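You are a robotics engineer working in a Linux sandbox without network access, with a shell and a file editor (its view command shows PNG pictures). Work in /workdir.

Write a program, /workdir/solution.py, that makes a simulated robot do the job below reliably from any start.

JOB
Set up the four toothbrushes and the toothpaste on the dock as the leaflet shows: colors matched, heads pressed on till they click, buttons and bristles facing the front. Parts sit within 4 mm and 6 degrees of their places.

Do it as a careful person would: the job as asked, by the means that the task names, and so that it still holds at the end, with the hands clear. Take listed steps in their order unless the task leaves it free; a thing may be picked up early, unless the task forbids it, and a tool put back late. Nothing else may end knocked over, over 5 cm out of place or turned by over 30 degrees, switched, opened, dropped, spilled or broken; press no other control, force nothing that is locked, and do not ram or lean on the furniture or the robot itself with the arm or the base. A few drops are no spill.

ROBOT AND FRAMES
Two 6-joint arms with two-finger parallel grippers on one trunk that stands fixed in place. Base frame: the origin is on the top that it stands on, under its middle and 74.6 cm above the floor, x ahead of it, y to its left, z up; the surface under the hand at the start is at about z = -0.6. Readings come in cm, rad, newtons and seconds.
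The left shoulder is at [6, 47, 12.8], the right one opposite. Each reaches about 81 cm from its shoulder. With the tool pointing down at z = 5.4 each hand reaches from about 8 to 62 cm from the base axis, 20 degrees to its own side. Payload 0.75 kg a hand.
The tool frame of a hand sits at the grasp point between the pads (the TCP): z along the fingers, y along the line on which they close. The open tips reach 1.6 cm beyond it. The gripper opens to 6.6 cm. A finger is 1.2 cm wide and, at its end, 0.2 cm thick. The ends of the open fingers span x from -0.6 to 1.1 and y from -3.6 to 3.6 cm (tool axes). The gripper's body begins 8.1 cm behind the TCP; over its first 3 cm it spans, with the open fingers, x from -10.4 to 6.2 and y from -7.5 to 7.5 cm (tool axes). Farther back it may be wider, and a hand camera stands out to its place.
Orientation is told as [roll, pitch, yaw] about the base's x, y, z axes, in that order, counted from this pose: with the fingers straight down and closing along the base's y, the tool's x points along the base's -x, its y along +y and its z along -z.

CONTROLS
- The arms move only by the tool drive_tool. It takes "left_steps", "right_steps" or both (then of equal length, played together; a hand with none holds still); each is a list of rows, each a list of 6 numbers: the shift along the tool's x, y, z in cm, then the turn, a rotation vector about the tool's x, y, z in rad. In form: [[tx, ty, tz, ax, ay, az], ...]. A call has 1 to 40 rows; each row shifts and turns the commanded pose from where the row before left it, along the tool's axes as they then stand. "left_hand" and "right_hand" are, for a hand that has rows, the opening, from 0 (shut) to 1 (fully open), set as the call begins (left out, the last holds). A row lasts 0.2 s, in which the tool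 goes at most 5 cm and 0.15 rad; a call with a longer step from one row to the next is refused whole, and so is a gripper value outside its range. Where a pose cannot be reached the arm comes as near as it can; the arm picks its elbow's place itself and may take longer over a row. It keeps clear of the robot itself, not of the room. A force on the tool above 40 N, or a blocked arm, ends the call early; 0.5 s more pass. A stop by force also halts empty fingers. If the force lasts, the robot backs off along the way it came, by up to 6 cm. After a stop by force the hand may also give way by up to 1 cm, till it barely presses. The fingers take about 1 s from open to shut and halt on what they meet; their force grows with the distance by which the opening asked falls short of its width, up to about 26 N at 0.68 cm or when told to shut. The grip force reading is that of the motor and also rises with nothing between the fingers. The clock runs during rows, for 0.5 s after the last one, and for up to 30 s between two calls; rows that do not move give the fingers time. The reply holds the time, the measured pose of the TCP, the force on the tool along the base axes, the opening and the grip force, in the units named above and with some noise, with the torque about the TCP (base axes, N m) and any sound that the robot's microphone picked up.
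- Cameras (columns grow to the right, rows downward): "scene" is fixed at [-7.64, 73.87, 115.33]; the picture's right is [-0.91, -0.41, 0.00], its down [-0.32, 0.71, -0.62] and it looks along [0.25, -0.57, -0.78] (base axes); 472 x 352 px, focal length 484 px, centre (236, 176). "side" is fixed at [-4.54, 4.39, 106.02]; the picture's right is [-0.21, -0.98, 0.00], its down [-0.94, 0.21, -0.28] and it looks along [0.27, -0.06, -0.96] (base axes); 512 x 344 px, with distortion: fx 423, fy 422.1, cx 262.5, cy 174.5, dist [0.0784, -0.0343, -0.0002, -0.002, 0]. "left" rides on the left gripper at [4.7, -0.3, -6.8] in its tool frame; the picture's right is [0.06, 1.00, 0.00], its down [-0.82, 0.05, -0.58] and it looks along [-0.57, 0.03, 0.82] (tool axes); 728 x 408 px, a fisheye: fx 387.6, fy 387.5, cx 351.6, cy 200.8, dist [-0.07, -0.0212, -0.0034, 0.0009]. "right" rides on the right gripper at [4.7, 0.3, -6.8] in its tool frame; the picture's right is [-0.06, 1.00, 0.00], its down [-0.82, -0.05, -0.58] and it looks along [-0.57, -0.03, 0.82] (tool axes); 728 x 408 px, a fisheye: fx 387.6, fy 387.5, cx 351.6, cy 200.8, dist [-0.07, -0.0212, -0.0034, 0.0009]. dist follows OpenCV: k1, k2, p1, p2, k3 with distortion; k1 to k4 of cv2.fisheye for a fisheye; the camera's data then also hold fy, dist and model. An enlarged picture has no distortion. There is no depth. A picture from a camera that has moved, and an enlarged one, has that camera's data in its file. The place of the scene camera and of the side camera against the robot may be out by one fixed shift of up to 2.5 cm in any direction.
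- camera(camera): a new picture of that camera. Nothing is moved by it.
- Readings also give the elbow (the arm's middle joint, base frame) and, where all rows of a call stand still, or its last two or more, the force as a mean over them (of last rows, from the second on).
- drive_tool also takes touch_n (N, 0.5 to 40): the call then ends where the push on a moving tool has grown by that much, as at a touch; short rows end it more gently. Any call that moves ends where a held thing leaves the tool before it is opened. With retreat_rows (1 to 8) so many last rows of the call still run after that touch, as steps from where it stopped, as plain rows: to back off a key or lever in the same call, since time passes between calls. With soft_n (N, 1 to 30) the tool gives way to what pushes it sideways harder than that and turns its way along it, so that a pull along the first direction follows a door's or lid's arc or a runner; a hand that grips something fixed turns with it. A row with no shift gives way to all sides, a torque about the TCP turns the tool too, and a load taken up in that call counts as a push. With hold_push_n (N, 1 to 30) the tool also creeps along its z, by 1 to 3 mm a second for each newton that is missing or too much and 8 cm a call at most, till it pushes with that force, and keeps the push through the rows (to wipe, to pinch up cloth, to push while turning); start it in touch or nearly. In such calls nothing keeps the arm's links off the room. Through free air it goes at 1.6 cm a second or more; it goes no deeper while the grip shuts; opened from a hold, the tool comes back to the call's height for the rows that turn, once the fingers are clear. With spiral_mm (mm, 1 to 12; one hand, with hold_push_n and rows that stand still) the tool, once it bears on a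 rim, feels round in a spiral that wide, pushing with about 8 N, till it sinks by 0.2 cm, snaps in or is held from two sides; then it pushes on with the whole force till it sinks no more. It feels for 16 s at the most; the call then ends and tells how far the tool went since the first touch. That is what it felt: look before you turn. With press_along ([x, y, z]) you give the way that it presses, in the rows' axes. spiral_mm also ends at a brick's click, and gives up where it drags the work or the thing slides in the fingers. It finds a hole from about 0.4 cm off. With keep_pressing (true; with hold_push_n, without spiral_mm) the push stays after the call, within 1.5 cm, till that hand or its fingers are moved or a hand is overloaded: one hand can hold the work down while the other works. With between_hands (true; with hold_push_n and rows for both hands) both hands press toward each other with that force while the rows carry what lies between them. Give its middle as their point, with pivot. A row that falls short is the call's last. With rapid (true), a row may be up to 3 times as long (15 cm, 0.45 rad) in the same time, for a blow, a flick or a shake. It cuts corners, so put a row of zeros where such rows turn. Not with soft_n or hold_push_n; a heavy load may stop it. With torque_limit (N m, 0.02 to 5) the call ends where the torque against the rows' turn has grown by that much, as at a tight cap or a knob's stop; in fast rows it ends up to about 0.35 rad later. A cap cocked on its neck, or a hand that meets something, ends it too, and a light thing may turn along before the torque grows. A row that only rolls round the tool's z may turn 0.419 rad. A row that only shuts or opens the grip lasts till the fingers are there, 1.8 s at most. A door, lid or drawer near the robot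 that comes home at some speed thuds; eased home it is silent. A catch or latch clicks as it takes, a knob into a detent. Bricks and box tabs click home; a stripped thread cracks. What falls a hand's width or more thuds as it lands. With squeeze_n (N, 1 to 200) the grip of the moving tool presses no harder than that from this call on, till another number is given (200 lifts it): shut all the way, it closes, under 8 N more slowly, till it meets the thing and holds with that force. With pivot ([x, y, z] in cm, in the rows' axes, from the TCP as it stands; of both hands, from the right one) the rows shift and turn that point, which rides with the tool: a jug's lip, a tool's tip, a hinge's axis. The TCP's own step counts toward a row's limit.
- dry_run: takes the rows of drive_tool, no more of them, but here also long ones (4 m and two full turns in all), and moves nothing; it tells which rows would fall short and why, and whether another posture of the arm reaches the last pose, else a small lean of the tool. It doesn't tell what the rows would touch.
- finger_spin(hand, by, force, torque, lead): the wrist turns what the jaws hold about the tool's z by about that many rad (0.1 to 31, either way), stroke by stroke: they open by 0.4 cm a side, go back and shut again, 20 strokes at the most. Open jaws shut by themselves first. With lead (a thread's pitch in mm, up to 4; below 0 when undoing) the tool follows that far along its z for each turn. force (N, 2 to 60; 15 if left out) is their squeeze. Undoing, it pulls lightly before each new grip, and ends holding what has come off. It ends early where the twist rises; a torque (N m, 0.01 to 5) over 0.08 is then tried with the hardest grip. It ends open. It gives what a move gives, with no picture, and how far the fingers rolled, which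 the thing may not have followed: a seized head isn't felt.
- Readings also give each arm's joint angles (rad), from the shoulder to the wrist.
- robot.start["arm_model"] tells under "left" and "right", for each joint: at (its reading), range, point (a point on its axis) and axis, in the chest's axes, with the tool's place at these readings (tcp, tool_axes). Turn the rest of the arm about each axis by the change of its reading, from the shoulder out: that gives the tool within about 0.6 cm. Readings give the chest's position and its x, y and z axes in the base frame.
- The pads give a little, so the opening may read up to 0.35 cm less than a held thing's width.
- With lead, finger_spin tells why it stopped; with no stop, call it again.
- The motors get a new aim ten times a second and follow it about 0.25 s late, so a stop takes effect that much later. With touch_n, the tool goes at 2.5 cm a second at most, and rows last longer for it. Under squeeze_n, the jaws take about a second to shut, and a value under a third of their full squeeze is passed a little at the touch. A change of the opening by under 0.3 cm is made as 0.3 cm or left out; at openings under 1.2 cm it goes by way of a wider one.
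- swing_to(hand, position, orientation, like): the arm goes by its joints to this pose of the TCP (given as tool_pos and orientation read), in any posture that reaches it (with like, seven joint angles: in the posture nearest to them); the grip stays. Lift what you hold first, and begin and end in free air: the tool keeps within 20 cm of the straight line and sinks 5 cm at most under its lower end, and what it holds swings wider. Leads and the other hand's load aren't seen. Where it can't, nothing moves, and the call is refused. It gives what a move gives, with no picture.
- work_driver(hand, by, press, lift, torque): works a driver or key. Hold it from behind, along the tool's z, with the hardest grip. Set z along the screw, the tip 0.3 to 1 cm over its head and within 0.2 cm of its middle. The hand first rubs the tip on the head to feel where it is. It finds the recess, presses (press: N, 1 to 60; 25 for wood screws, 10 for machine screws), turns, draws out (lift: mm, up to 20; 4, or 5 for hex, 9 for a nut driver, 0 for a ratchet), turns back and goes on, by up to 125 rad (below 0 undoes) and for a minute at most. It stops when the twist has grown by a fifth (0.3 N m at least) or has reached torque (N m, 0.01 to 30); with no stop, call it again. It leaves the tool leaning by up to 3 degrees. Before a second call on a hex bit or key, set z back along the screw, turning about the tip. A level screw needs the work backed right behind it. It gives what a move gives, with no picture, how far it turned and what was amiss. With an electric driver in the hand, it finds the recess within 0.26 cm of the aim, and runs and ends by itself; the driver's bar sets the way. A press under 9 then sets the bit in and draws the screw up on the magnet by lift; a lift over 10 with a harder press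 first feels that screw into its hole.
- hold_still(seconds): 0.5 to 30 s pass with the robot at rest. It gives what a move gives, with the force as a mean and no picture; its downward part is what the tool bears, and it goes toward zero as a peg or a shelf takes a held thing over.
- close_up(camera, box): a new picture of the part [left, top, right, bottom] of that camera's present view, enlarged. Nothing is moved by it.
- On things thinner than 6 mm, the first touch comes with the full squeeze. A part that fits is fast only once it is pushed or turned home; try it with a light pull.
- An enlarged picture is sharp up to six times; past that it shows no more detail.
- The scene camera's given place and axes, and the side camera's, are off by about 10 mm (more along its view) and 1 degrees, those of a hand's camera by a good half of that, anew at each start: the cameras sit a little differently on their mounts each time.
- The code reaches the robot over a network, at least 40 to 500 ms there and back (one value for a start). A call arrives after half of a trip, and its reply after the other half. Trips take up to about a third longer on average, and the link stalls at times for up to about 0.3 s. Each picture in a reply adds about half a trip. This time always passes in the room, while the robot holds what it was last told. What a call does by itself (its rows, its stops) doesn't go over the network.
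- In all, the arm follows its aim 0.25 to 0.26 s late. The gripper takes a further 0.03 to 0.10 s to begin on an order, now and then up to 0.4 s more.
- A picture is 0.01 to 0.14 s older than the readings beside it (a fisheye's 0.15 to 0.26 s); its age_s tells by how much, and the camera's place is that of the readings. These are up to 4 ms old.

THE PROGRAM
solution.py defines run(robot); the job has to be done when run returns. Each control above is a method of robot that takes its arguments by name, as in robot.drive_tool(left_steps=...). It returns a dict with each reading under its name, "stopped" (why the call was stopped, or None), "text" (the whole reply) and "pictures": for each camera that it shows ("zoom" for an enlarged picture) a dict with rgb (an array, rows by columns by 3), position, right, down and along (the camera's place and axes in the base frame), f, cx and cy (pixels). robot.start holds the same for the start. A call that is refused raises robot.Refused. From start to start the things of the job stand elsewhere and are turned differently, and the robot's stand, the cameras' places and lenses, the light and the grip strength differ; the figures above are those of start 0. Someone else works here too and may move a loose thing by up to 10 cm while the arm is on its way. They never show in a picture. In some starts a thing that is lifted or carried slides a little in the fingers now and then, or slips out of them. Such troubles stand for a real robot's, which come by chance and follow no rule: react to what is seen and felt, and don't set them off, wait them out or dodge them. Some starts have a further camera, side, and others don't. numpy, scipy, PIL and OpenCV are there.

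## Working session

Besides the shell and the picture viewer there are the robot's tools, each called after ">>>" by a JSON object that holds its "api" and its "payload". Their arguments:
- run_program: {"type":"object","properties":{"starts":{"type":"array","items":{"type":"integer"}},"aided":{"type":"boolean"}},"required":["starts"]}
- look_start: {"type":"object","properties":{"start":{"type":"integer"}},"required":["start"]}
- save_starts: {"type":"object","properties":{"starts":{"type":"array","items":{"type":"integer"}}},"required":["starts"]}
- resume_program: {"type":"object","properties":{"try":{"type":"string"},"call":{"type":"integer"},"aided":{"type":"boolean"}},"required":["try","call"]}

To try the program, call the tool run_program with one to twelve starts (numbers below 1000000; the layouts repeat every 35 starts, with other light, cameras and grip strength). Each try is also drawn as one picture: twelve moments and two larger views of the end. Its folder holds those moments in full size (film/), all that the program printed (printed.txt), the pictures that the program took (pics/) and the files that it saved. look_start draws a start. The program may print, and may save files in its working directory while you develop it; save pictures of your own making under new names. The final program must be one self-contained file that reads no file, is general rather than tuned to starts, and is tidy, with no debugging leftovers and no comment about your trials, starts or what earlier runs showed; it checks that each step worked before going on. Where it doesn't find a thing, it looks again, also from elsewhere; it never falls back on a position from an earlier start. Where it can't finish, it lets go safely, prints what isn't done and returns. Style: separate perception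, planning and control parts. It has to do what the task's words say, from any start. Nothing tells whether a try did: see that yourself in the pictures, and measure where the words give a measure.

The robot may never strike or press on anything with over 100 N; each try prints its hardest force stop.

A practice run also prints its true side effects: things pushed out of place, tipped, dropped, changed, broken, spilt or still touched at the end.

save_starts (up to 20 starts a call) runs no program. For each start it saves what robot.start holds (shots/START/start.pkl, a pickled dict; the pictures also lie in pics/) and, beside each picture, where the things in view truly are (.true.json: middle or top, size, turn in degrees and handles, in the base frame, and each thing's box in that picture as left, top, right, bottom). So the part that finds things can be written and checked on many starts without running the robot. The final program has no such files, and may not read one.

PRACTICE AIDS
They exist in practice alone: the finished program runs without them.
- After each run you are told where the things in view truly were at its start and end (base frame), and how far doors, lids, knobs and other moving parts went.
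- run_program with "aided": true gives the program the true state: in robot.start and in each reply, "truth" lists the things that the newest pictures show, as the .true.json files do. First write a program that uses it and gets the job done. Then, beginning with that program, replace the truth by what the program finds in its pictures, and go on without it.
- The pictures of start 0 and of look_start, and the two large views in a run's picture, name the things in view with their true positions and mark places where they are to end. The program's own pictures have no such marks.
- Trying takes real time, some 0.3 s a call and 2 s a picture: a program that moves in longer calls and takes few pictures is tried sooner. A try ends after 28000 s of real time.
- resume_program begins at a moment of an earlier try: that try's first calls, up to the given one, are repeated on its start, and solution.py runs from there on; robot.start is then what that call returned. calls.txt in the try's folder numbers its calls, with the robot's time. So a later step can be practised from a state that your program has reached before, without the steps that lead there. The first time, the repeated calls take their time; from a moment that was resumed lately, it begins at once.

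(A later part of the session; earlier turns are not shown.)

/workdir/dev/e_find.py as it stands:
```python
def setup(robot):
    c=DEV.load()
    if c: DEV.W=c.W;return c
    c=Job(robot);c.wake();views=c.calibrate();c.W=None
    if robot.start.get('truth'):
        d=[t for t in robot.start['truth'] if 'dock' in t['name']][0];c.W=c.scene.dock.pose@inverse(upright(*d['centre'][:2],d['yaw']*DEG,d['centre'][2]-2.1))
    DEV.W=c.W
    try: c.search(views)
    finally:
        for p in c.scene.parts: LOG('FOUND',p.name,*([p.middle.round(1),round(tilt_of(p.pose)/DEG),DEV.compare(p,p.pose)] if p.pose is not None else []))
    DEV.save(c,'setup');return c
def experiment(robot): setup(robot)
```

```bash
cd /workdir && cat src/80*.py
```

```text
# ======================================================================================
# The robot at its table: moving about and looking
# ======================================================================================

ABOVE_ALL = 19.0
UPWARD, LEVEL = np.array([[0, 0, 1.0], [1, 1, 0]])


class Cell:
    """Moves the arms safely and keeps the scene up to date."""

    REST = np.array([0, -0.7, 1.7, 0, 1.7, 0])

    def __init__(self, robot):
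        self.arms = {side: Arm(robot, side) for side in SIDES}
        self.scene = Scene({side: arm.nominal.base[:3, 3] for side, arm in self.arms.items()})

    @property
    def holder(self):
        return next((arm for arm in self.arms.values() if arm.load), None)

    def space(self, arm, balls=None, without=()):
        """An arm's room; while a thing's place is uncertain, the hand has to stay above all."""
        other = SIDES[1 - SIDES.index(arm.side)]
        solids = self.scene.solids(without) + [(PARKED_ARM, self.scene.bases[other])]
        if self.scene.leaflet.pose is None:
            solids.append((Shape('unseen').box([52, -70, 0], [99, 70, 30]), np.eye(4)))
        return Space(arm.true, solids, arm.balls() if balls is None else balls, ABOVE_ALL * bool(self.scene.uncertain()))

    def screens(self, without):
        """The solids that hide other things, an opaque load among them."""
        loads = [(arm.load.shape, arm.load_pose) for arm in self.arms.values() if arm.load and arm.load.shape is not COVER]
        return self.scene.screens(without) + loads

    def travel(self, arm, q):
        if not in_range(q):
            raise Setback(f'the {arm.side} arm cannot reach there')
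        if np.abs(q - arm.q).max() > 0.01:
            for other in self.arms.values():
                if other is not arm:
                    self.park(other)
            arm.follow(self.space(arm).path(arm.q, q), 0.8 if arm.load else 1)

    def park(self, arm):
        if np.abs(arm.q - self.REST).max() > 0.1:
            arm.follow(self.space(arm).path(arm.q, self.REST))

    def open_wide(self, arm):
        """Take empty fingers out of their camera's way."""
        if not arm.load and arm.width < 6 and self.space(arm, hand_balls(FULL_OPENING)).room(arm.q[None])[0] > 1:
            arm.grip(FULL_OPENING)

    def wake(self):
        """Lift both hands over everything and draw them back."""
        for arm in self.arms.values():
            arm.take_aim()
            arm.grip(FULL_OPENING)
            inward = (arm.true.base - arm.tool)[:3, 3] * [1, 1, 0]
            rise = max(30 - arm.tool[2, 3], 1)
            arm.slide(shift(unit(inward) * max(norm(inward) - 30, 0) + [0, 0, rise]) @ arm.tool, pace=1)

    def calibrate(self):
        """Sight the dock from many sides with each hand, to learn where the hands and cameras truly are.

        Returns the views that were taken."""
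        calibration = Calibration({side: arm.nominal for side, arm in self.arms.items()})
        dock, taken, hint = self.scene.dock, [], np.array([31.0, 4, 0])
        plate = DOCK.probes[:, :2].reshape(-1, 3)
        for side, arm in self.arms.items():
            sightings, whites = calibration.sightings[side], []
            for attempt in range(40):
                if dock.pose is None:
                    targets = hint + RANDOM.normal(0, min(1.5 * attempt, 9), (1, 3)) * [1, 1, 0]
                    q = vantages(self.space(arm), targets, (36, 42), (40, 88))
                    cost = arm.true.camera(q)[:, 2, 2] - 3 * arm.sees(q, around(targets, 12)).mean(1)
                else:
                    q = vantages(self.space(arm), dock.middle[None], (26, 40), (40, 88))
                    cost = (0.5 * norm(q - arm.q) - 25 * arm.sees(q, apply(dock.pose, plate)).mean(1)
                            - np.linalg.slogdet(calibration.doubt(side, q) + calibration.NOISE)[1])
                try:
                    self.travel(arm, q[cheapest(cost + RANDOM.normal(0, 0.3 * (attempt - len(sightings)), len(q)))])
                except Setback:
                    continue
                view = arm.look(breadth=0.74)
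                taken.append((view, arm, arm.q))
                fits = [find_large([view], dock, slack=(1.1, 0.06))] if len(sightings) < 3 else []
                if dock.pose is not None:
                    doubt = calibration.doubt(side, arm.q) + 9 * calibration.NOISE
                    fits.append(fit_shape([view], DOCK, dock.pose, doubt, tries=80))
                fit = max(fits, key=lambda fit: fit.score)
                LOG('cal', side, len(q), fit.score, fit.shown)
                if fit.good(0.5):
                    hint = fit.pose[:3, 3]
                if fit.score > 0.65 and fit.shown > (0.9 if len(sightings) < 3 else 0.6):
                    calibration.add_dock(side, arm.q, view, fit)
                    whites.extend(view.pixels_at(apply(fit.pose, plate)))
                    if len(sightings) == 9:
                        calibration.add_fingertips(side, [view for view, _, _ in taken[-9:]])
                    dock.pose = calibration.dock_pose() if any(calibration.sightings.values()) else None
                    for each in self.arms.values():
                        each.true = calibration.kinematics(each.side)
                if len(sightings) == 9:
                    arm.white[:] = np.median(whites, 0)
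                    break
            else:
                raise Setback('the dock was not found')
        for view, arm, q in taken:
            view.place(arm.true.camera(q))
        LOG('state', calibration.state, 'cost', (calibration.misfits(calibration.state) ** 2).sum() / 2)
        return [view for view, _, _ in taken]

    def search(self, views=()):
        """Look from ever new places, first where the missing things are likeliest, till all are found."""
        scene, views = self.scene, deque(views, 12)
        points = np.pad(grid(*WORK_AREA, 4), ((0, 0), (0, 1)), constant_values=2)
        seen = np.zeros(len(points))
        for count in range(100):
            for thing in scene.missing():
                if thing.support is None and views:
                    fit = find_large(views, thing, scene.screens())
                    LOG('large', thing.name, fit.score, fit.shown)
                    if fit.score > 0.5 and fit.shown > 0.5:
                        scene.set_down(thing, fit.pose)
                elif count % 10 == 0 and thing.lost_near_seat:
                    with suppress(Setback):
                        self.examine(thing.support)
                        self.look_on_seat(thing)
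            if not scene.uncertain():
                return
            worth = 0.2 ** seen * sum(np.exp(-norm(points - [30, 0, 0]) / 30) if thing.last_place is None else
                                      np.exp(-norm((points - thing.last_place)[:, :2]) / 9) for thing in scene.missing())
            with suppress(Setback):
                arm = self.overlook(points, worth)
                views.append(arm.look())
                seen += (arm.sees(arm.q[None], points)[0] * sharpness(points, views[-1].eye)
                         * np.where(hidden(views[-1].eye, points, scene.screens()), 0.5, 1))
                SHOW('search', views[-1], (TRAY, scene.tray.pose), (LEAFLET, scene.leaflet.pose))
                if all(thing in scene.parts for thing in scene.missing()):
                    self.confirm(arm)
                    self.spot(arm, views[-1])
        raise Stuck('not found: ' + ', '.join(thing.name for thing in scene.uncertain()))

    def look_on_seat(self, part):
        """See from low down whether a part is on its seat, and how deep."""
        corners = apply(part.goal, part.shape.corners)
        arm = self.sight(part, corners, degrees=(62, 90))
        self.open_wide(arm)
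        view = arm.look(around(corners, 1.5))
        fit = fit_on_seat(view, part, self.scene.screens([part])) if self.fit_seat(view, part, 0.2) else NO_FIT
        LOG('  on seat', part.name, fit.score, fit.shown, fit.pose is not None and (to_twist(inverse(part.goal) @ fit.pose), DEV.compare(part, fit.pose)), 'elev %.0f' % (np.arcsin(unit(view.eye - corners.mean(0))[2]) / DEG))
        SHOW('refit', view, (part.shape, fit.pose))
        if fit.good(0.4) and part.colour in ('clear', colour_of(view, part.shape, fit.pose)):
            part.pose = fit.pose
        else:
            part.lose(corners.mean(0))

    def fit_seat(self, view, part, slack):
        """Update the pose of a part's support from what a view shows of it near the seat; return whether it did."""
        support = part.support
        stack = [other for other in self.scene.parts if other is part or other.support is support and support.shape is HANDLE]
        doubt = spread(support.pose, shift(part.mouth.mean(0)), slack, [0.004, 0.004, slack / 15 * (support.shape is DOCK)])
        fit = fit_shape([view], SEATS[part.shape], support.pose, doubt, self.screens(stack + [support]))
        LOG('  seat', fit.score, fit.shown, ((fit.pose - part.support.pose) @ part.seat @ up(HANDLING[part.shape].gate))[:3, 3], 'tilt %.1f' % (tilt_of(fit.pose) / DEG), 'eye', view.eye - part.goal[:3, 3])
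        SHOW('hold', view, (part.shape, None), (SEATS[part.shape], fit.pose))
        if fit.good(0.08):
            support.pose = fit.pose
        return fit.good(0.08)

    def overlook(self, points, worth):
        """Bring a camera to where it sees the points that are worth most, and glimpsed parts anew; return its arm."""
        glimpsed = [part for part in self.scene.parts if part.glimpse is not None]
        sides = np.vstack([0 * points] + [part.glimpse for part in glimpsed])
        points = np.vstack([points] + [part.middle for part in glimpsed])
        worth = np.r_[worth / (worth.sum() or 1), np.full(len(glimpsed), 0.03)]
        options = []
        for arm in self.arms.values():
            q = vantages(self.space(arm), RANDOM.choice(points, 200, p=worth / worth.sum()), (28, 42), (45, 75))
            eyes = arm.true.camera(q)[:, None, :3, 3]
            ways = unit(eyes - points)
            anew = ((ways * sides).sum(2) < 0.93) & (ways[..., 2] * norm(sides) < 0.92)
            gain = (arm.sees(q, points) * sharpness(points, eyes) * anew) @ worth
            options += zip(gain * RANDOM.uniform(0.9, 1, len(q)) * (1 - 0.1 * norm(q - arm.q)), [arm] * len(q), q)
        _, arm, q = options[cheapest(np.array([-option[0] for option in options]))[0]]
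        self.travel(arm, q)
        self.open_wide(arm)
        return arm

    def confirm(self, arm):
        """Keep or drop the glimpsed parts that a camera now sees from another side."""
        eye = arm.true.camera(arm.q)[:3, 3]
        for part in self.scene.parts:
            if (part.glimpse is not None and unit(eye - part.middle) @ part.glimpse < 0.96
                    and not end_on(part.shape, part.pose, eye) and arm.sees(arm.q[None], part.corners).mean() > 0.6):
                view = arm.look(around(part.corners, 1))
                fit = fit_again(view, part, self.scene.screens([part]), 0.5, 0.3)
                LOG('  confirm', part.name, fit.score, fit.shown, (fit.pose - part.pose)[:3, 3], DEV.compare(part, fit.pose))
                SHOW('confirm', view, (part.shape, fit.pose))
                if fit.good(0.5):
                    part.pose, part.glimpse = fit.pose, None
                elif fit.shown > 0.6:
                    part.lose(part.last_place)

    def spot(self, arm, view):
        """Look closely wherever a view may show a missing part, and note the parts that are there."""
        scene = self.scene
        for shape in (PASTE, HANDLE, RING, HEAD, COVER):
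            kind = [part for part in scene.parts if part.shape is shape and not part.held and not part.done]
            for pose, cov in guesses(view, scene, shape):
                if (all(part.pose is not None for part in kind) or end_on(shape, pose, view.eye)
                        or overlaps(shape, pose, scene.solids([scene.tray]))):
                    continue
                rough = fit_shape([view], shape, pose, cov, scene.screens(), tries=16)
                if rough.score < (0.42 if shape is COVER and tilt_of(pose) < 1 else 0.52) or rough.shown < 0.65:
                    continue
                close = arm.look(around(apply(rough.pose, shape.corners), 0.5))
                fit = fit_shape([close], shape, rough.pose, cov / 2, scene.screens())
                colour = colour_of(close, shape, fit.pose) if fit.good(0.65) else None
                LOG('  guess', shape.name, tilt_of(pose) > 1, rough.score, fit.score, fit.shown, colour, fit.pose[:3, 3])
                SHOW('guess %s %.2f' % (shape.name, fit.score), close, (shape, fit.pose))
                alike = [part for part in kind if part.colour == colour]
                if alike and not overlaps(shape, fit.pose, scene.solids([scene.tray])):
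                    part = min(alike, key=lambda part: part.pose is not None)
                    part.pose, part.front_known = fit.pose, False
                    part.glimpse = unit(view.eye - part.middle)

    def sight(self, thing, points, side=UPWARD, degrees=(0, 180), near=None):
        """Bring a camera to where it sees points of a thing well, if it can from so many degrees off one side;
        return its arm.  A hand with a load does this itself, and close to the posture `near`."""
        middle, screens, options = points.mean(0), self.scene.screens([thing]), []
        for arm in [self.holder] if self.holder else self.arms.values():
            first, space = arm.q if near is None else near, self.space(arm)
            q = np.vstack([first, vantages(space, middle[None], (16, 28), (15, 85)) if near is None else stand_offs(space, near)])
            eyes = arm.true.camera(q)[:, :3, 3]
            off = np.arccos(unit(eyes - middle) @ unit(side)) / DEG
            cost = ((0.4 if near is None else 2) * norm(q - first) + 8 * (1 - arm.sees(q, points).mean(1))
                    + 0.15 * np.maximum(norm(eyes - middle) - 22, 0) + 0.09 * np.abs(off - np.clip(off, *degrees)))
            options += [(cost[index] + 8 * hidden(eyes[index], points, screens).mean(), arm, q[index])
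                        for index in np.argsort(cost)[:30]]
        _, arm, q = min(options, key=lambda option: option[0])
        self.travel(arm, q)
        return arm

    def refit(self, view, thing, slack=0.3):
        """Update a thing's pose from a view, if it shows there; it is lost if it plainly does not."""
        fit = fit_again(view, thing, self.screens([thing]), slack)
        LOG('  refit', thing.name, fit.score, fit.shown, (fit.pose - thing.pose)[:3, 3], 'tilt %.1f' % (tilt_of(fit.pose) / DEG), DEV.compare(thing, fit.pose))
        SHOW('refit', view, (thing.shape, fit.pose))
        if fit.good(0.25):
            thing.pose = fit.pose
        elif fit.score < 0.3 and fit.shown > 0.7 and not thing.done:
            thing.lose(thing.middle)
        return fit.good(0.25)

    def examine(self, thing):
        """Make sure that a thing, and all that is near it, still is where it was."""
        side, degrees = UPWARD, (25, 48) if tilt_of(thing.pose) < 1 else (0, 25)
        for _ in range(3):
            arm = self.sight(thing, thing.corners, side, degrees)
            self.open_wide(arm)
            nearby = [other for other in self.scene.parts + [self.scene.tray]
                      if other is not thing and other.pose is not None and not other.done
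                      and other.shape.distance(apply(inverse(other.pose), thing.middle[None]), 20)[0] < 10]
            if nearby:
                view = arm.look(around(np.vstack([other.corners for other in nearby]), 1))
                for other in nearby:
                    self.refit(view, other)
            if self.refit(arm.look(around(thing.corners, 1)), thing, 0.5):
                return
            if thing.pose is None:
                break
            side, degrees = np.r_[unit(RANDOM.normal(size=2)), 1], (0, 20)
        else:
            thing.lose(thing.middle)
        raise Setback(f'the {thing.name} is not where it was')

    def find_open_end(self, cover):
        """Look at a lying cover from both ends, to tell which way round it is."""
        views = []
        for sign in (1, -1):
            arm = self.sight(cover, cover.corners, sign * cover.pose[:3, 2] + 0.9 * UPWARD, (0, 10))
            views.append(arm.look(around(cover.corners, 0.5)))
        fits = [[fit_shape([view], COVER, pose, spread(pose, pose, 0.25, 0.02), self.scene.screens()) for view in views]
                for pose in (cover.pose, cover.pose @ up(COVER.height) @ turn(0, np.pi))]
        LOG('  ends', [[round(fit.score, 2) for fit in pair] for pair in fits], [unit(view.eye - cover.middle) @ cover.pose[:3, 2] for view in views])
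        cover.pose = max(fits, key=lambda pair: pair[0].score + pair[1].score)[1].pose

    def find_front(self, part):
        """Turn a handle's or head's pose to where its button or bristles are, as far as they can be seen."""
        shape, stands = part.shape, tilt_of(part.pose) < 1
        evidence, last_eye = np.zeros(len(TURNS)), np.zeros(3)
        for attempt in range(5 if stands else 1):
            side, degrees = UPWARD, (25 * stands, 70)
            if stands and (attempt or part.front_known):
                side, degrees = (0.45 if shape is HANDLE else 2.2) * UPWARD - part.pose[:3, 1], (0, 30)
            arm = self.sight(part, around(apply(part.pose, FRONTS[shape][0]), 0.8), side, degrees)
            view = arm.look(part.corners)
            if norm(view.eye - last_eye) < 1:
                return
            if not self.refit(view, part, 0.15):
                self.examine(part)
                continue
            last_eye = view.eye
            evidence += front_evidence(view, shape, part.colour, part.pose)
            best = np.argmax(evidence + 0.01 * sum(np.roll(evidence, index) for index in range(-8, 9)))
            found = evidence[best] > 0.25
            LOG('  front', attempt, best, evidence[best], evidence[0])
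            if not part.front_known or evidence[0] < -0.5 or (found and 1 < best < len(TURNS) - 1):
                part.pose, evidence, part.front_known = part.pose @ TURNS[best], np.roll(evidence, -best), False
            angle = fine_turn(view, shape, part.pose, self.scene.screens([part])) if found else None
            if angle is not None:
                part.pose, part.front_known = part.pose @ turn(2, angle), True
                LOG('  fine', angle / DEG, DEV.compare(part, part.pose))
                return
```

```bash
cd /workdir && cat src/70*.py; cat dev/e_step.py; cat dev/cp.py; cat dev/track.py; cat /tmp/t.py
```

```text
# ======================================================================================
# Control
# ======================================================================================

class Softness:
    """Tells how far an arm's soft joints stop short of their aims, and learns it better with each move."""

    # For each joint, in mrad: outright, for each N m of weight, by friction, and by friction for each N m.
    USUAL = np.array([[0, 0, 2, 0], [0, 2.7, 5.2, 1.1], [0, 2.3, 3, 0.8], [0, 10, 2.5, 0], [0, 10, 2.5, 0], [0, 0, 2.4, 0]])

    def __init__(self, kinematics):
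        self.kinematics, self.rates = kinematics, self.USUAL / 1000
        self.information = np.eye(4) * (2.5 / (0.3 * self.USUAL + [1.5, 0.01, 0.5, 0.01]))[:, None] ** 2

    def strains(self, q, way):
        elbow, wrist, tool = self.kinematics.links(q[..., None, :] + np.vstack([np.eye(6), np.zeros(6)]) * 1e-4)
        energy = 0.088 * (elbow[..., 2, 3] - tool[..., 2, 0]) + 0.083 * wrist[..., 2, 3] + 0.034 * tool[..., 2, 3]
        torque = (energy[..., :6] - energy[..., 6:]) / 1e-4
        return np.stack(np.broadcast_arrays(1, torque, way, way * np.abs(torque)), -1)

    def aim(self, q, way):
        """The aim that brings joints which go the given ways to the angles q."""
        return q + (self.strains(q, way) * self.rates).sum(-1)

    def learn(self, q, way, shortfall):
        strains = self.strains(q, way)[..., None]
        self.information += strains @ strains.swapaxes(1, 2)
        self.rates += np.linalg.solve(self.information, strains)[..., 0] * np.clip(shortfall, -0.008, 0.008)[:, None]


class Arm:
    """One arm with its gripper and camera.  `aim` is the commanded pose of its tool, `q` the posture that is read."""

    def __init__(self, robot, side):
        self.robot, self.side = robot, side
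        self.lens = robot.start['pictures'][side]
        shoulder = np.add(robot.start['arm_model'][side]['point'][1], robot.start['chest position'])
        self.nominal = Kinematics(shoulder + BASE_HEIGHT[:3, 3], inverse(self.read_tool(robot.start)) @ read_camera(self.lens))
        self.true = self.nominal
        self.aim, self.way, self.softness = None, np.zeros(6), Softness(self.nominal)
        self.white = np.ones(3)
        self.load = self.in_hand = self.stance = None  # what it holds, its pose in the tool's frame, how it rested
        self.hitches = 0                               # how often putting this load down has failed
        self.note(robot.start)

    def read_tool(self, reply):
        pose = shift(reply[f'{self.side}_tool_pos'])
        pose[:3, :3] = Rotation.from_euler('xyz', reply[f'{self.side}_orientation']).as_matrix()
        return BASE_HEIGHT @ pose @ DOWN

    def note(self, reply):
        self.reply = reply
        self.q = self.nominal.angles(self.read_tool(reply))
        self.width = reply[f'{self.side}_width']
        if self.load and 'snap' in str(reply.get('heard')):
            self.load.clicked = True

    @property
    def tool(self):
        return self.true.tool(self.q)

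    @property
    def load_pose(self):
        return self.tool @ self.in_hand

    def take_aim(self):
        """Command the present posture outright: the aim is not known at the start or after a stop."""
        q = self.softness.aim(self.q, 0)
        self.aim = self.nominal.tool(q)
        pose = inverse(BASE_HEIGHT) @ self.aim @ DOWN
        try:
            self.note(self.robot.swing_to(
                hand=self.side, position=pose[:3, 3].tolist(), like=np.insert(q * MIRROR[self.side], 2, 0).tolist(),
                orientation=Rotation.from_matrix(pose[:3, :3]).as_euler('xyz').tolist()))
        except self.robot.Refused:
            self.aim = self.nominal.tool(self.q)

    def send(self, aims, **options):
        """Play the aims, each in one row unless that would be too long."""
        rows = []
        for aim in aims:
            step = to_twist(inverse(self.aim) @ aim)
            for left in range(1 + int(max(norm(step[:3]) / 4.8, norm(step[3:]) / 0.145)), 0, -1):
                step = to_twist(inverse(self.aim) @ aim) / left
                rows.append(step[:3].round(2).tolist() + step[3:].round(4).tolist())
                self.aim = self.aim @ from_twist(rows[-1])
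        for first in range(0, len(rows), 40):
            try:
                self.note(self.robot.drive_tool(**{f'{self.side}_steps': rows[first:first + 40]}, **options))
                reason = self.reply['stopped'] or 'out of reach' * ('out of reach' in self.reply['text'])
            except self.robot.Refused as refusal:
                reason = repr(refusal)
            if reason:
                self.take_aim()
                raise Setback(f'the {self.side} arm was stopped: {reason}')

    def follow(self, path, pace=1.0):
        """Go through the joint angles of a path, easing in and out."""
        path = np.vstack([np.linspace(a, b, 12, endpoint=False) for a, b in zip(path, path[1:])] + [path[-1]])
        poses = self.nominal.tool(path)
        steps = to_twist(inverse(poses[:-1]) @ poses[1:])
        effort = np.max([norm(steps[:, :3]) / 3.6, norm(steps[:, 3:]) / 0.115, np.abs(np.diff(path, axis=0)).max(1) / 0.2], 0)
        progress = np.r_[0, np.cumsum(effort + 1e-9)] / pace
        count = int(progress[-1] + 3)
        speeds = np.minimum(np.minimum(np.arange(1, count + 1) / 2, (count - 0.5 - np.arange(count)) / 3), 1)
        marks = np.r_[np.cumsum(speeds) / speeds.sum(), 1]
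        q = np.array([np.interp(marks * progress[-1], progress, joint) for joint in path.T]).T
        ways, turning_point = [], self.q
        for row in q:
            moved = np.abs(row - turning_point) > 0.001
            self.way = np.where(moved, np.sign(row - turning_point), self.way)
            turning_point = np.where(moved, row, turning_point)
            ways.append(self.way)
        self.send(self.nominal.tool(self.softness.aim(q, np.array(ways))))
        LOG('    short', self.side, pace, ((path[-1] - self.q) * 1000).round().astype(int), self.way.astype(int), (self.true.tool(path[-1]) - self.tool)[:3, 3].round(2))
        self.softness.learn(self.q, self.way, path[-1] - self.q)

    def line(self, *tools):
        """Joint angles along straight lines from the present pose through the given ones."""
        poses = np.vstack([between(a, b, np.linspace(0.2, 1, 5)) for a, b in zip((self.tool,) + tools, tools)])
        path = np.vstack([self.q, self.true.angles(poses)])
        if not np.abs(np.diff(path, axis=0)).max() < 0.7:
            raise Setback(f'the {self.side} arm cannot go straight there')
        return path

    def slide(self, *tools, pace=0.5):
        self.follow(self.line(*tools), pace)

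    def glide(self, *offsets):
        """Shift the aim by one offset after another, slowing toward the end of each."""
        aims = [self.aim]
        for offset in offsets:
            left = np.linspace(1, 0, 4 + int(norm(offset)))[1:] ** 2
            aims += list(shift(np.outer(1 - np.r_[left, 0], offset)) @ aims[-1])
        self.send(aims[1:])

    def come_again(self, retreat, correction):
        """Draw back and come the same way again, a little aside: on a short move alone the joints would stick."""
        self.glide(retreat + correction, -retreat)

    def bear_down(self, tool, force):
        """Aim so that the hand, held in this pose, presses straight down with the force (N)."""
        q = self.true.angles(tool)
        torque = -force * self.true.levers(q, np.zeros(3))[:, 2] / 100
        self.way = np.sign(self.true.angles(up(-0.1) @ tool) - q) * (force > 0)
        aim = self.nominal.tool(self.softness.aim(q, self.way) + Softness.USUAL[:, 1] / 1000 * torque)
        self.send(between(self.aim, aim, [1 / 3, 2 / 3, 1]))

    def grip(self, opening, **options):
        self.send([self.aim], **{f'{self.side}_hand': float(np.clip(opening / FULL_OPENING, 0, 1))}, **options)

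    def balls(self):
        """Balls that cover the hand as it is, with its load."""
        balls = hand_balls(self.width)
        if self.load:
            heights = np.arange(0.35, self.load.shape.height, 1.0)
            balls = np.vstack([balls, np.c_[apply(self.in_hand, on_axis(heights)), self.load.shape.radius(heights)]])
        return balls

    def sees(self, q, points):
        """Which points the camera has in its picture, past the fingers and the load, from each of the postures."""
        window = View({'rgb': np.zeros((114, 142, 3)), 'f': 100, 'cx': 71, 'cy': 57}, self.true.mount, self.white)
        for corners in finger_hulls(self.width) + ([apply(self.in_hand, self.load.shape.corners)] if self.load else []):
            window.paint(window.free, corners, 0)
        return window.shows(apply(inverse(self.true.tool(q)), points))

    def look(self, points=None, breadth=0.54):
        """A view through the hand's camera: enlarged round the points, or else a share of its whole breadth."""
        height, width = self.lens['rgb'].shape[:2]
        pixels = np.c_[self.lens['cx'] + np.array([-0.5, 0.5]) * breadth * width, [0, height]]
        if points is not None:
            local = apply(inverse(self.true.camera(self.q)), points)
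            angle = np.minimum(np.arctan2(norm(local[:, :2]), local[:, 2]), 1.2)
            bent = angle * np.polyval([*self.lens['dist'][::-1], 1], angle ** 2)
            pixels = unit(local[:, :2]) * bent[:, None] * self.lens['f'] + [self.lens['cx'], self.lens['cy']]
        low = np.clip(pixels.min(0) - 8, 0, [width - 80, height - 80])
        high = np.clip(pixels.max(0) + 8, low + 80, [width, height])
        picture = self.robot.close_up(camera=self.side, box=[int(edge) for edge in (*low, *high)])['pictures']['zoom']
        self.q = self.nominal.angles(read_camera(picture) @ inverse(self.nominal.mount))
        view = View(picture, self.true.camera(self.q), self.white)
        for corners in finger_hulls(self.width):
            view.paint(view.free, apply(self.tool, corners), 0, 0.008 * view.f)
        return view


BASE_HEIGHT = up(0.6)


def read_camera(picture):
    pose = shift(picture['position'])
    pose[:3, :3] = Rotation.from_matrix(np.array([picture['right'], picture['down'], picture['along']]).T).as_matrix()
    return BASE_HEIGHT @ pose
exec(open('/workdir/dev/e_find.py').read())
def experiment(robot):
    c=setup(robot)
    n=eval(open('/workdir/dev/steps.txt').read())
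    if n==5: c.do_all();c.withdraw();LOG('END',[p.name for p in c.scene.parts if not p.done]);print('END')
    else:
        for i in n: c.do_step(c.scene.steps[i])
"""load a checkpoint and views of a run offline"""
from sv import *
import hooks
def cp(path):
    G=vars(lib);G['DEV']=None
    return hooks.restore('/workdir/runs/'+path,G)[1]
def vw(run,n,white=np.array([200.,200,200])):
    d,pairs,truth=pickle.load(open('/workdir/runs/%s/v%04d.pkl'%(run,n),'rb'));v=unpack(d);v.white=d.get('white',white);v.pairs=pairs;v.truth=truth;return v
"""changes of true yaw/pos of seated handles and heads over a run"""
import sys,glob,pickle,numpy as np
run='/workdir/runs/'+sys.argv[1];last={}
for f in sorted(glob.glob(run+'/v*.pkl')):
    T=pickle.load(open(f,'rb'))[2];d=[t for t in T if 'dock' in t['name']]
    if d: D=d[0]
    a=np.radians(D['yaw']);R=np.array([[np.cos(a),np.sin(a)],[-np.sin(a),np.cos(a)]])
    for t in T:
        p=R@(np.array(t['centre'])-D['centre'])[:2];z=round(t['centre'][2]-D['centre'][2]+2.1,1)
        if abs(p[1])<1 and abs(p[0])<15 and t['name'] in('brush head','toothbrush handle') and z<(18.5 if 'head' in t['name'] else 9.1):
            k=(t['name'][-6:],int(round((p[0]+12.5)/6)));y=(t['yaw']-D['yaw']+180)%360-180
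            if k not in last or abs(y-last[k])>1.5: print(f[-8:-4],k,y,z,end='; ');last[k]=y
print()
import sys; sys.path.insert(0,'/workdir/dev')
from cp import *
c=cp('034_start5/cp0099.pkl');p=c.scene.steps[2][1]
for t in c.scene.parts:
    if t.shape in (RING,HANDLE): t.pose=up(-50)
T=inverse(c.scene.tray.pose)
for t in c.scene.steps[2]+c.scene.steps[3]: print(t.name,apply(T@t.pose,on_axis([0,t.shape.height])).round(1).tolist(),apply(t.pose,on_axis([0,t.shape.height])).round(1).tolist())
print(c.scene.bases['right'][:3,3])
r=c.route(p,4);tools,cost=r.grasps(p.pose,0);print(np.sort(cost.ravel())[:3])
sp=r.spaces['right'];lv=np.abs(tools[...,2,1])<.06;idx=np.argwhere(lv);out=[]
for i in idx:
    t=tools[tuple(i)];poses=np.stack([t@shift(BACK_OFF),t@shift(BACK_OFF/2),t,up(3.5)@t]);q=sp.kinematics.angles(poses)
    if in_range(q).all():
        f=sp.clearances(q)[1];out.append((f.min().round(2),i.tolist(),np.unravel_index(f.argmin(),f.shape),round(np.arcsin(-t[2,2])/DEG)))
print(len(idx),len(out),len(sp.balls))
for o in sorted(out,key=lambda o:-o[0])[:8]: print(o[0],o[1],list(map(int,o[2])),o[3],sp.balls[o[2][1]] if o[2][1]<len(sp.balls) else '')
```

```bash
cd /workdir && cat dev/hooks.py dev/e_find.py dev/lg.sh; cat src/15*.py
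```

```text
"""development hooks: logging and saving of views"""
import sys,pickle,time,traceback,numpy as np,cv2
np.set_printoptions(precision=3,suppress=True,linewidth=200)
class Dev:
    def __init__(s,robot,G):
        s.f=open('log.txt','a');s.G=G;s.n=0;s.line_up=True;s.setbacks=0;s.limit=eval(open('/workdir/dev/limit.txt').read());s.odd=None;s.t=0;s.truth=robot.start.get('truth');s.calls=0;s.robot=robot;s.start=robot.start;s.Refused=robot.Refused
        G['LOG']=s.log;G['SHOW']=s.show;G['DEV']=s
    def __getattr__(s,name):
        def call(**k):
            s.calls+=1;r=getattr(s.robot,name)(**k);s.t=r.get('time_s',s.t);s.truth=r.get('truth',s.truth);s.last=r
            odd=[l for l in r['text'].split('\n') if l.strip() and not l.startswith(('time_s','left_','right_','chest ','right joints','left joints'))]
            if odd and odd!=getattr(s,'odd',None) and name!='close_up' or 'ound' in r['text'] and name=='close_up' and 'round' not in r['text']: s.log('ODD',name,odd)
            if s.t>s.limit[0] or s.setbacks>s.limit[1]: s.limit=(9e9,9e9);raise SystemError('dev limit')
            return r
        return call
    def log(s,*a):
        s.setbacks+=a[0]=='SETBACK'
        print('%4d %6.1f %5.0f'%(s.calls,s.t,time.process_time()),*[round(float(x),3) if isinstance(x,(float,np.floating)) else x for x in a],file=s.f,flush=True)
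    def show(s,tag,view,*pairs):
        same=getattr(s,'shown',None) is view if 'shown' in vars(s) else False
        im=s.im=s.im if same else view.rgb[...,::-1].copy();s.shown=view
        for (shape,pose),col in zip(pairs,[(0,255,0),(0,0,255),(255,255,0),(0,255,255)]*9):
            if pose is None: continue
            e,_=s.G['visible_edges'](view,shape,pose,())
            for u in view.project(s.G['apply'](pose,e[:,:3])): cv2.circle(im,tuple(int(a) for a in np.round(u*8)),10,col,-1,cv2.LINE_AA,3)
        cv2.drawContours(im,cv2.findContours(view.free,cv2.RETR_LIST,cv2.CHAIN_APPROX_SIMPLE)[0],-1,(255,0,255),1)
        cv2.imwrite('v%04d_%s.jpg'%(s.calls,tag.replace(' ','_')),im)
        pickle.dump((s.pack(view),[(a.name,b) for a,b in pairs],s.truth),open('v%04d.pkl'%s.calls,'wb'))
    def pack(s,v): return dict(rgb=cv2.imencode('.png',v.rgb)[1],free=cv2.imencode('.png',v.free)[1],f=v.f,centre=v.centre,pose=v.pose,q=getattr(v,'q',None),side=getattr(v,'side',None),white=v.white)
    def save(s,obj,tag=''):
        """checkpoint: pickle with shapes, robot and classes by name"""
        G=s.G;names={id(v):k for k,v in G.items() if isinstance(v,G['Shape']) or (isinstance(v,type) and v.__module__==G['Shape'].__module__)}
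        class P(pickle.Pickler):
            def persistent_id(p,o):
                if o is s: return 'DEV'
                if id(o) in names: return names[id(o)]
                if isinstance(o,np.ndarray) and o.dtype==np.uint8 and o.size>1e5: return ('im',cv2.imencode('.jpg' if o.ndim==3 else '.png',o,[cv2.IMWRITE_JPEG_QUALITY,98] if o.ndim==3 else [])[1].tobytes())
        with open('cp%04d.pkl'%s.calls,'wb') as f: P(f).dump((s.calls,obj))
        s.log('CHECKPOINT',tag)
    def load(s):
        import os
        if s.start.get('time_s',1)==0: return None
        s.calls,obj=restore(open('/workdir/dev/resume.txt').read().strip(),s.G);return obj
def restore(path,G):
    class U(pickle.Unpickler):
        def persistent_load(u,k): return G.get(k) if isinstance(k,str) else cv2.imdecode(np.frombuffer(k[1],np.uint8),-1)
    return U(open(path,'rb')).load()
def compare(s,thing,pose):
    """truth minus estimate, for aided runs"""
    G=s.G
    if not s.truth or vars(s).get('W') is None: return ''
    key={'head':'brush head','cover':'head cover'}.get(thing.shape.name,thing.shape.name)
    m=(pose@G['up'](thing.shape.height/2))[:3,3];T=[(G['apply'](s.W,np.array([t['centre']]))[0]-m,t) for t in s.truth if key in t['name']]
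    T=[a for a in T if G['norm'](a[0])<2]
    if not T: return ''
    d,t=T[0];return '| T %s tilt %s'%(d.round(2),t['tilt'])+(' dyaw %.1f'%np.degrees(G['wrap'](np.radians(t['yaw'])+G['yaw_of'](s.W)-G['yaw_of'](pose))) if t['tilt']<10 and key in('brush head','handle','dock') else '')
Dev.compare=compare
def setup(robot):
    c=DEV.load()
    if c: DEV.W=c.W;return c
    c=Job(robot);c.wake();views=c.calibrate();c.W=None
    if robot.start.get('truth'):
        d=[t for t in robot.start['truth'] if 'dock' in t['name']][0];c.W=c.scene.dock.pose@inverse(upright(*d['centre'][:2],d['yaw']*DEG,d['centre'][2]-2.1))
    DEV.W=c.W
    try: c.search(views)
    finally:
        for p in c.scene.parts: LOG('FOUND',p.name,*([p.middle.round(1),round(tilt_of(p.pose)/DEG),DEV.compare(p,p.pose)] if p.pose is not None else []))
    DEV.save(c,'setup');return c
def experiment(robot): setup(robot)
#!/bin/bash
# lg.sh run from to [exclude regex]
awk -v a=$2 -v b=$3 '$1>=a && $1<=b' /workdir/runs/$1/log.txt | grep -Ev "short|from|shut|ODD|front|CHECKP|${4:-zzzz}" | awk '{$2="";$3="";print}' | sed -E 's/([0-9]\.[0-9]{2})[0-9]+/\1/g; s/\[ /[/g; s/ \]/]/g; s/ +/ /g; s/(\b)0\./\1./g' | cut -c1-150
COLOURS = ('blue', 'pink', 'green', 'orange')
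SOCKET_X = {'blue': -12.5, 'pink': -6.5, 'green': -0.5, 'orange': 5.5, 'teal': 12.2}
SOCKET_FLOOR, SOCKET_TOP = 1.42, 4.2
HANDLE_SHOULDER, RING_HEIGHT, TRAY_TOP = 12.17, 0.7, 0.8
WORK_AREA = (-6, -68), (66, 58)
LEAFLET_LEAN = turn(0, -32 * DEG)


def on_axis(heights):
    return np.outer(heights, [0, 0, 1.0])


def build_dock():
    shape = Shape('dock')
    for colour, x in SOCKET_X.items():
        outer, inner = (2.285, 1.86) if colour == 'teal' else (1.937, 1.497)
        shape.lathe([(SOCKET_FLOOR, outer), (SOCKET_TOP, outer)], 0.9, 0.5, (x, 0))
        shape.rim(SOCKET_TOP, outer, 20, 0.7, (x, 0)).rim(SOCKET_TOP, inner, 20, 1, (x, 0))
        if colour != 'teal':
            shape.rim(1.62, outer + 0.01, 16, 1, (x, 0)).rim(2.34, outer + 0.01, 16, 1, (x, 0))
    border = [(13.763 * sx + 2.225 * np.cos(angle), 2.256 * sy + 2.225 * np.sin(angle))
              for quarter, (sx, sy) in enumerate([(1, 1), (-1, 1), (-1, -1), (1, -1)])
              for angle in (quarter + np.linspace(0, 1, 5)) * np.pi / 2]
    for z, weight in ((1.376, 1), (0.287, 0.6)):
        shape.line([(x, y, z) for x, y in border + border[:1]], 1.1, weight)
    for x, y in ((15.9, 2), (13.5, 4.4), (15.1, 3.6)):
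        shape.box([-x, -y, 0], [x, y, 1.3])
    shape.probe([(x, 0, 1.5) for x in (-13, -9.5, -3.5, 2.5, 8.7, 13)], 3.2, 6.5, (0, 1, 0))
    return shape.probe([(0, y, 1.5) for y in (-2, 2)], 14.7, 18)


def build_tray():
    shape = Shape('tray').box([-11, -8, 0], [11, 8, TRAY_TOP])
    for z, weight in ((TRAY_TOP, 1), (0.05, 0.4)):
        shape.line([(x, y, z) for x, y in ((11, 8), (-11, 8), (-11, -8), (11, -8), (11, 8))], 1, weight)
    for x in (-8.25, -2.75, 2.75, 8.25):
        shape.lathe([(TRAY_TOP, 0.9), (1.8, 0.9)], 9, at=(x, 5.48)).rim(1.8, 0.9, 12, 1, (x, 5.48))
        shape.lathe([(TRAY_TOP, 0.7), (1.4, 0.7), (1.45, 0.32), (2, 0.32)], 9, at=(x, 0))
        shape.lathe([(TRAY_TOP, 0.18), (2.2, 0.18)], 9, at=(x, -5.5))
    shape.probe([(x, 0, TRAY_TOP) for x in (-9.5, 0, 9.5)], 7, 9.5, (0, 1, 0))
    return shape.probe([(0, y, TRAY_TOP) for y in (-6.5, -3, 3, 6.5)], 10, 12.5)


def build_leaflet():
    shape = Shape('leaflet').box([-21.1, 0, 0], [21.1, 14, 31])
    shape.line([(-21.1, 0, 28), (-21.1, 0, 0.7), (21.1, 0, 0.7), (21.1, 0, 28)], 1)
    ends = [[(x, 0, z), (x, 0, z + 1.5), (1.2 * x, 0, z), (1.3 * x, 0, z)] for x in (-19.8, 19.8) for z in (2, 5)]
    foot = [[(x, 0, 2.1), (x + 1, 0, 2.4), (x, -1, -0.6), (x + 1, -1.6, -1)] for x in (-19, -10, -2, 8, 18)]
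    shape.probes = np.array(ends + foot)
    return shape


def build_handle():
    shape = Shape('handle')
    shape.lathe([(0, 1.44), (3, 1.46), (8.5, 1.455), (10.3, 1.395), (HANDLE_SHOULDER, 1.305)], 0.45)
    shape.lathe([(HANDLE_SHOULDER, 0.556), (12.78, 0.556)], 0.2).lathe([(12.78, 0.24), (14.8, 0.24), (15, 0.12)], 0.2)
    shape.rim(0.05, 1.44, 20, 0.5).rim(2.87, 1.48, 20).rim(3.2, 1.48, 20)
    return shape.rim(HANDLE_SHOULDER, 1.305, 24).rim(12.78, 0.556, 12)


def build_shaft():
    """A handle's upper end."""
    shape = Shape('shaft').lathe([(10.3, 1.395), (HANDLE_SHOULDER, 1.305)], 0.3).rim(HANDLE_SHOULDER, 1.305, 40)
    shape.lathe([(HANDLE_SHOULDER, 0.556), (12.78, 0.556)], 0.15).rim(12.78, 0.556, 32)
    return shape.lathe([(12.78, 0.24), (14.8, 0.24), (15, 0.12)], 0.1)


def build_ring():
    shape = Shape('ring').lathe([(0, 1.3), (0.6, 1.3), (RING_HEIGHT, 1.24)], 0.3)
    return shape.rim(0.02, 1.3, 32).rim(0.6, 1.3, 32, 0.6).rim(0.69, 1.245, 32).rim(0.69, 0.66, 20)


def build_head():
    shape = Shape('head')
    shape.lathe([(0, 0.98), (0.44, 0.985), (2.15, 0.585), (3.98, 0.36), (5.4, 0.333)], 0.18)
    return shape.rim(0.01, 0.98, 24).rim(0.36, 0.99, 24).box([-0.55, -0.8, 5.4], [0.55, 0.42, 7.6])


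def build_cover():
    shape = Shape('cover', 36).lathe([(0, 1.28), (7.87, 1.27), (8.4, 0.497)], 0.35)
    return shape.rim(0, 1.28, 24).rim(0, 1.06, 24).rim(8.4, 0.497, 16).rim(7.87, 1.27, 24, 0.6)


def build_paste():
    shape = Shape('toothpaste')
    shape.lathe([(0, 1.8), (3.57, 1.81), (10.59, 1.815), (13.78, 1.745), (14.2, 1.39)], 0.5)
    shape.rim(0.15, 1.8, 24, 0.5).rim(3.57, 1.82, 24).rim(10.59, 1.82, 24)
    return shape.rim(11.49, 1.8, 24).rim(14.2, 1.39, 24)


def build_fingertips():
    """The open fingers' edges that their camera sees, in the tool's frame."""
    edge = np.array([[1.592, 4.259, -1.282], [0.767, 3.521, 1.718], [0.767, 3.342, 1.718], [-0.137, 3.281, 1.551],
                     [-1.265, 3.608, -1.449]])
    return Shape('fingertips').line(edge, 0.1).line(edge * [1, -1, 1], 0.1)


FINGERTIPS = build_fingertips()
DOCK, TRAY, LEAFLET = build_dock(), build_tray(), build_leaflet()
HANDLE, RING, HEAD, COVER, PASTE = build_handle(), build_ring(), build_head(), build_cover(), build_paste()
ROUND = np.linspace(0, 2 * np.pi, 40, endpoint=False)
BUTTON = np.c_[0.55 * np.cos(ROUND), np.full(len(ROUND), -1.53), 7.96 + 0.94 * np.sin(ROUND)]
HANDLE_WITH_BUTTON = build_handle().loop(BUTTON, 1.5)
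# The patch that tells a part's front, and the piece that hides it from behind, as corners of convex bodies.
FRONTS = {HANDLE: (BUTTON, np.c_[1.45 * np.cos(ROUND), 1.45 * np.sin(ROUND), np.resize([3, 12], len(ROUND))]),
          HEAD: (box_corners([-0.46, -0.84, 5.52], [0.46, 0, 7.34]), box_corners([-0.52, 0, 5.4], [0.52, 0.4, 7.55]))}
# What shows beneath a part as it is put on: a shape in its support's frame, and the heights over its seat that matter.
SEATS = {HANDLE: DOCK, PASTE: DOCK, RING: build_shaft(), HEAD: build_shaft().mount(RING, HANDLE_SHOULDER),
         COVER: Shape('brush').mount(RING, HANDLE_SHOULDER).mount(HEAD, HANDLE_SHOULDER + RING_HEIGHT)}
MOUTHS = {HANDLE: [2.8], PASTE: [2.8], RING: [0.8, 1.5], HEAD: [0.3, 1.5], COVER: [2, 6]}
# The band where a part wears its colour, from one (r, z) to another.
BANDS = {HANDLE: [(1.45, 3.6), (1.35, 11.6)], RING: [(0.85, 0.7), (1.3, 0.55)], HEAD: [(0.97, 0.16), (0.97, 0.3)],
         COVER: [(1.27, 1), (1.27, 7)], PASTE: [(1.8, 4), (1.8, 10)]}
TRUNK = Shape('trunk').lathe([(0, 6.3), (5, 6.3), (14, 4), (100, 3)], 999)
ARM_BASE = Shape('arm base').box([-22, -10.2, 0], [10.2, 10.2, 1.2]).lathe([(1, 9), (2.5, 6.5), (17, 6)], 999)
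ARM_BASE.box([-19, -5, 0], [0, 5, 6])
PARKED_ARM = Shape('parked arm').box([-20, -8, 20], [28, 8, 70])


class Thing:
    """A thing on the table: its shape and colour, its pose (None while unknown) and where on what it belongs."""

    def __init__(self, shape, colour, support=None, seat=None):
        self.shape, self.colour, self.support, self.seat = shape, colour, support, seat
        self.name = f'{colour} {shape.name}'
        self.pose = self.last_place = None
        self.glimpse = None  # the direction from which it was seen, as long as that was the only one
        self.tries = self.setbacks = 0
        self.held = self.front_known = self.clicked = self.done = False

    def lose(self, place):
        """The thing is no longer where it was, but likely near the given place."""
        self.pose, self.last_place, self.glimpse = None, place, None
        self.held = self.front_known = self.done = False

    @property
    def lost_near_seat(self):
        return (self.last_place is not None and self.support is not None and self.support.pose is not None
                and norm((self.last_place - self.goal[:3, 3])[:2]) < 12)

    @property
    def middle(self):
        return apply(self.pose, self.shape.bounds).mean(0)

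    @property
    def corners(self):
        return apply(self.pose, self.shape.corners)

    @property
    def goal(self):
        return self.support.pose @ self.seat

    def over_seat(self, height):
        return (self.goal @ up(height))[:3, 3]

    @property
    def mouth(self):
        """Points round the place where the part goes onto its support."""
        return around(apply(self.goal, on_axis(MOUTHS[self.shape])), 1.4)

    @property
    def offset(self):
        """The pose as seen from the goal."""
        return inverse(self.goal) @ self.pose

    def sits(self, lift=0.0):
        """Whether it stands on its seat, or leans up to `lift` over it, however it is turned."""
        if self.pose is None or self.support.pose is None:
            return False
        offset = self.offset
        return norm(offset[:2, 3]) < 0.6 and -0.45 < offset[2, 3] < lift + 0.25 and tilt_of(offset) < 0.1 + 0.1 * lift


class Scene:
    """All that is known of the table, whose top is the plane z = 0.  `parts` is in the leaflet's order."""

    def __init__(self, shoulders):
        self.dock, self.tray, self.leaflet = Thing(DOCK, 'white'), Thing(TRAY, 'wood'), Thing(LEAFLET, 'white')
        sockets = {colour: shift([x, 0, SOCKET_FLOOR]) for colour, x in SOCKET_X.items()}
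        handles = [Thing(HANDLE, colour, self.dock, sockets[colour]) for colour in COLOURS]
        on_ring = up(HANDLE_SHOULDER + RING_HEIGHT)
        self.steps = [handles,
                      [Thing(RING, handle.colour, handle, up(HANDLE_SHOULDER)) for handle in handles],
                      [Thing(HEAD, handle.colour, handle, on_ring) for handle in handles],
                      [Thing(COVER, 'clear', handle, on_ring) for handle in handles],
                      [Thing(PASTE, 'teal', self.dock, sockets['teal'])]]
        self.parts = sum(self.steps, [])
        self.things = [self.dock, self.tray, self.leaflet] + self.parts
        self.bases = {side: upright(*shoulder[:2], 0) for side, shoulder in shoulders.items()}

    def missing(self):
        return [thing for thing in self.things if thing.pose is None and not thing.held]

    def uncertain(self):
        """The things that are missing, or were seen from one side only."""
        return self.missing() + [part for part in self.parts if part.glimpse is not None]

    def set_down(self, thing, pose):
        """Note a thing's new pose; what is seated on it has gone along."""
        thing.pose = pose
        for part in self.parts:
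            if part.support is thing and part.done:
                self.set_down(part, part.goal)

    def solids(self, without=()):
        """(shape, pose) of all that stands on the table."""
        things = [(thing.shape, thing.pose) for thing in self.things if thing.pose is not None and thing not in without]
        return things + [(TRUNK, np.eye(4))] + [(ARM_BASE, pose) for pose in self.bases.values()]

    def screens(self, without=()):
        """The solids that hide other things."""
        return [(shape, pose) for shape, pose in self.solids(without) if shape not in (COVER, TRAY)]

    def ground(self, points):
        """The points (x, y) with the height of what a thing would rest on there."""
        points = np.pad(points[:, :2], ((0, 0), (0, 1)))
        for thing, top in ((self.tray, TRAY_TOP), (self.dock, SOCKET_FLOOR)):
            if thing.pose is not None:
                points[(np.abs(apply(inverse(thing.pose), points)) < thing.shape.bounds[1])[:, :2].all(1), 2] = top
        return points
```

```bash
cd /workdir && python3 dev/track.py 037_start4; ls runs/037_start4 | grep -v '^v' ; ls runs/037_start1 | grep -v '^v'; ls runs/037_start7 | grep -v '^v'; df -h /workdir | tail -1
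```

```text
0171 ('handle', 0) 0.0 8.9; 0205 ('handle', 1) 1.0 8.9; 0241 ('handle', 2) 0.0 8.9; 0280 ('handle', 3) -2.0 8.9; 0585 ('h head', 1) 0.0 18.1; 0637 ('h head', 0) 0.0 18.1; 0724 ('h head', 1) -2.0 18.1; 0727 ('h head', 1) -7.0 18.1; 0729 ('handle', 1) -2.0 8.9; 0729 ('h head', 1) -12.0 18.1; 
calls.txt
cp0145.pkl
cp0177.pkl
cp0211.pkl
cp0246.pkl
cp0285.pkl
cp0314.pkl
cp0342.pkl
cp0369.pkl
cp0392.pkl
cp0455.pkl
cp0509.pkl
cp0589.pkl
cp0641.pkl
cp0685.pkl
cp0738.pkl
cp0768.pkl
film
film.png
log.txt
pics
printed.txt
solution.py
calls.txt
cp0143.pkl
cp0177.pkl
cp0208.pkl
cp0249.pkl
cp0283.pkl
cp0309.pkl
cp0333.pkl
cp0360.pkl
cp0390.pkl
cp0446.pkl
cp0562.pkl
cp0639.pkl
film
film.png
log.txt
pics
printed.txt
solution.py
calls.txt
cp0128.pkl
cp0169.pkl
cp0210.pkl
cp0241.pkl
cp0271.pkl
cp0297.pkl
cp0325.pkl
cp0349.pkl
cp0379.pkl
cp0432.pkl
cp0483.pkl
cp0531.pkl
film
film.png
log.txt
pics
printed.txt
solution.py
/dev/vda        252G   14G   68G  17% /
```

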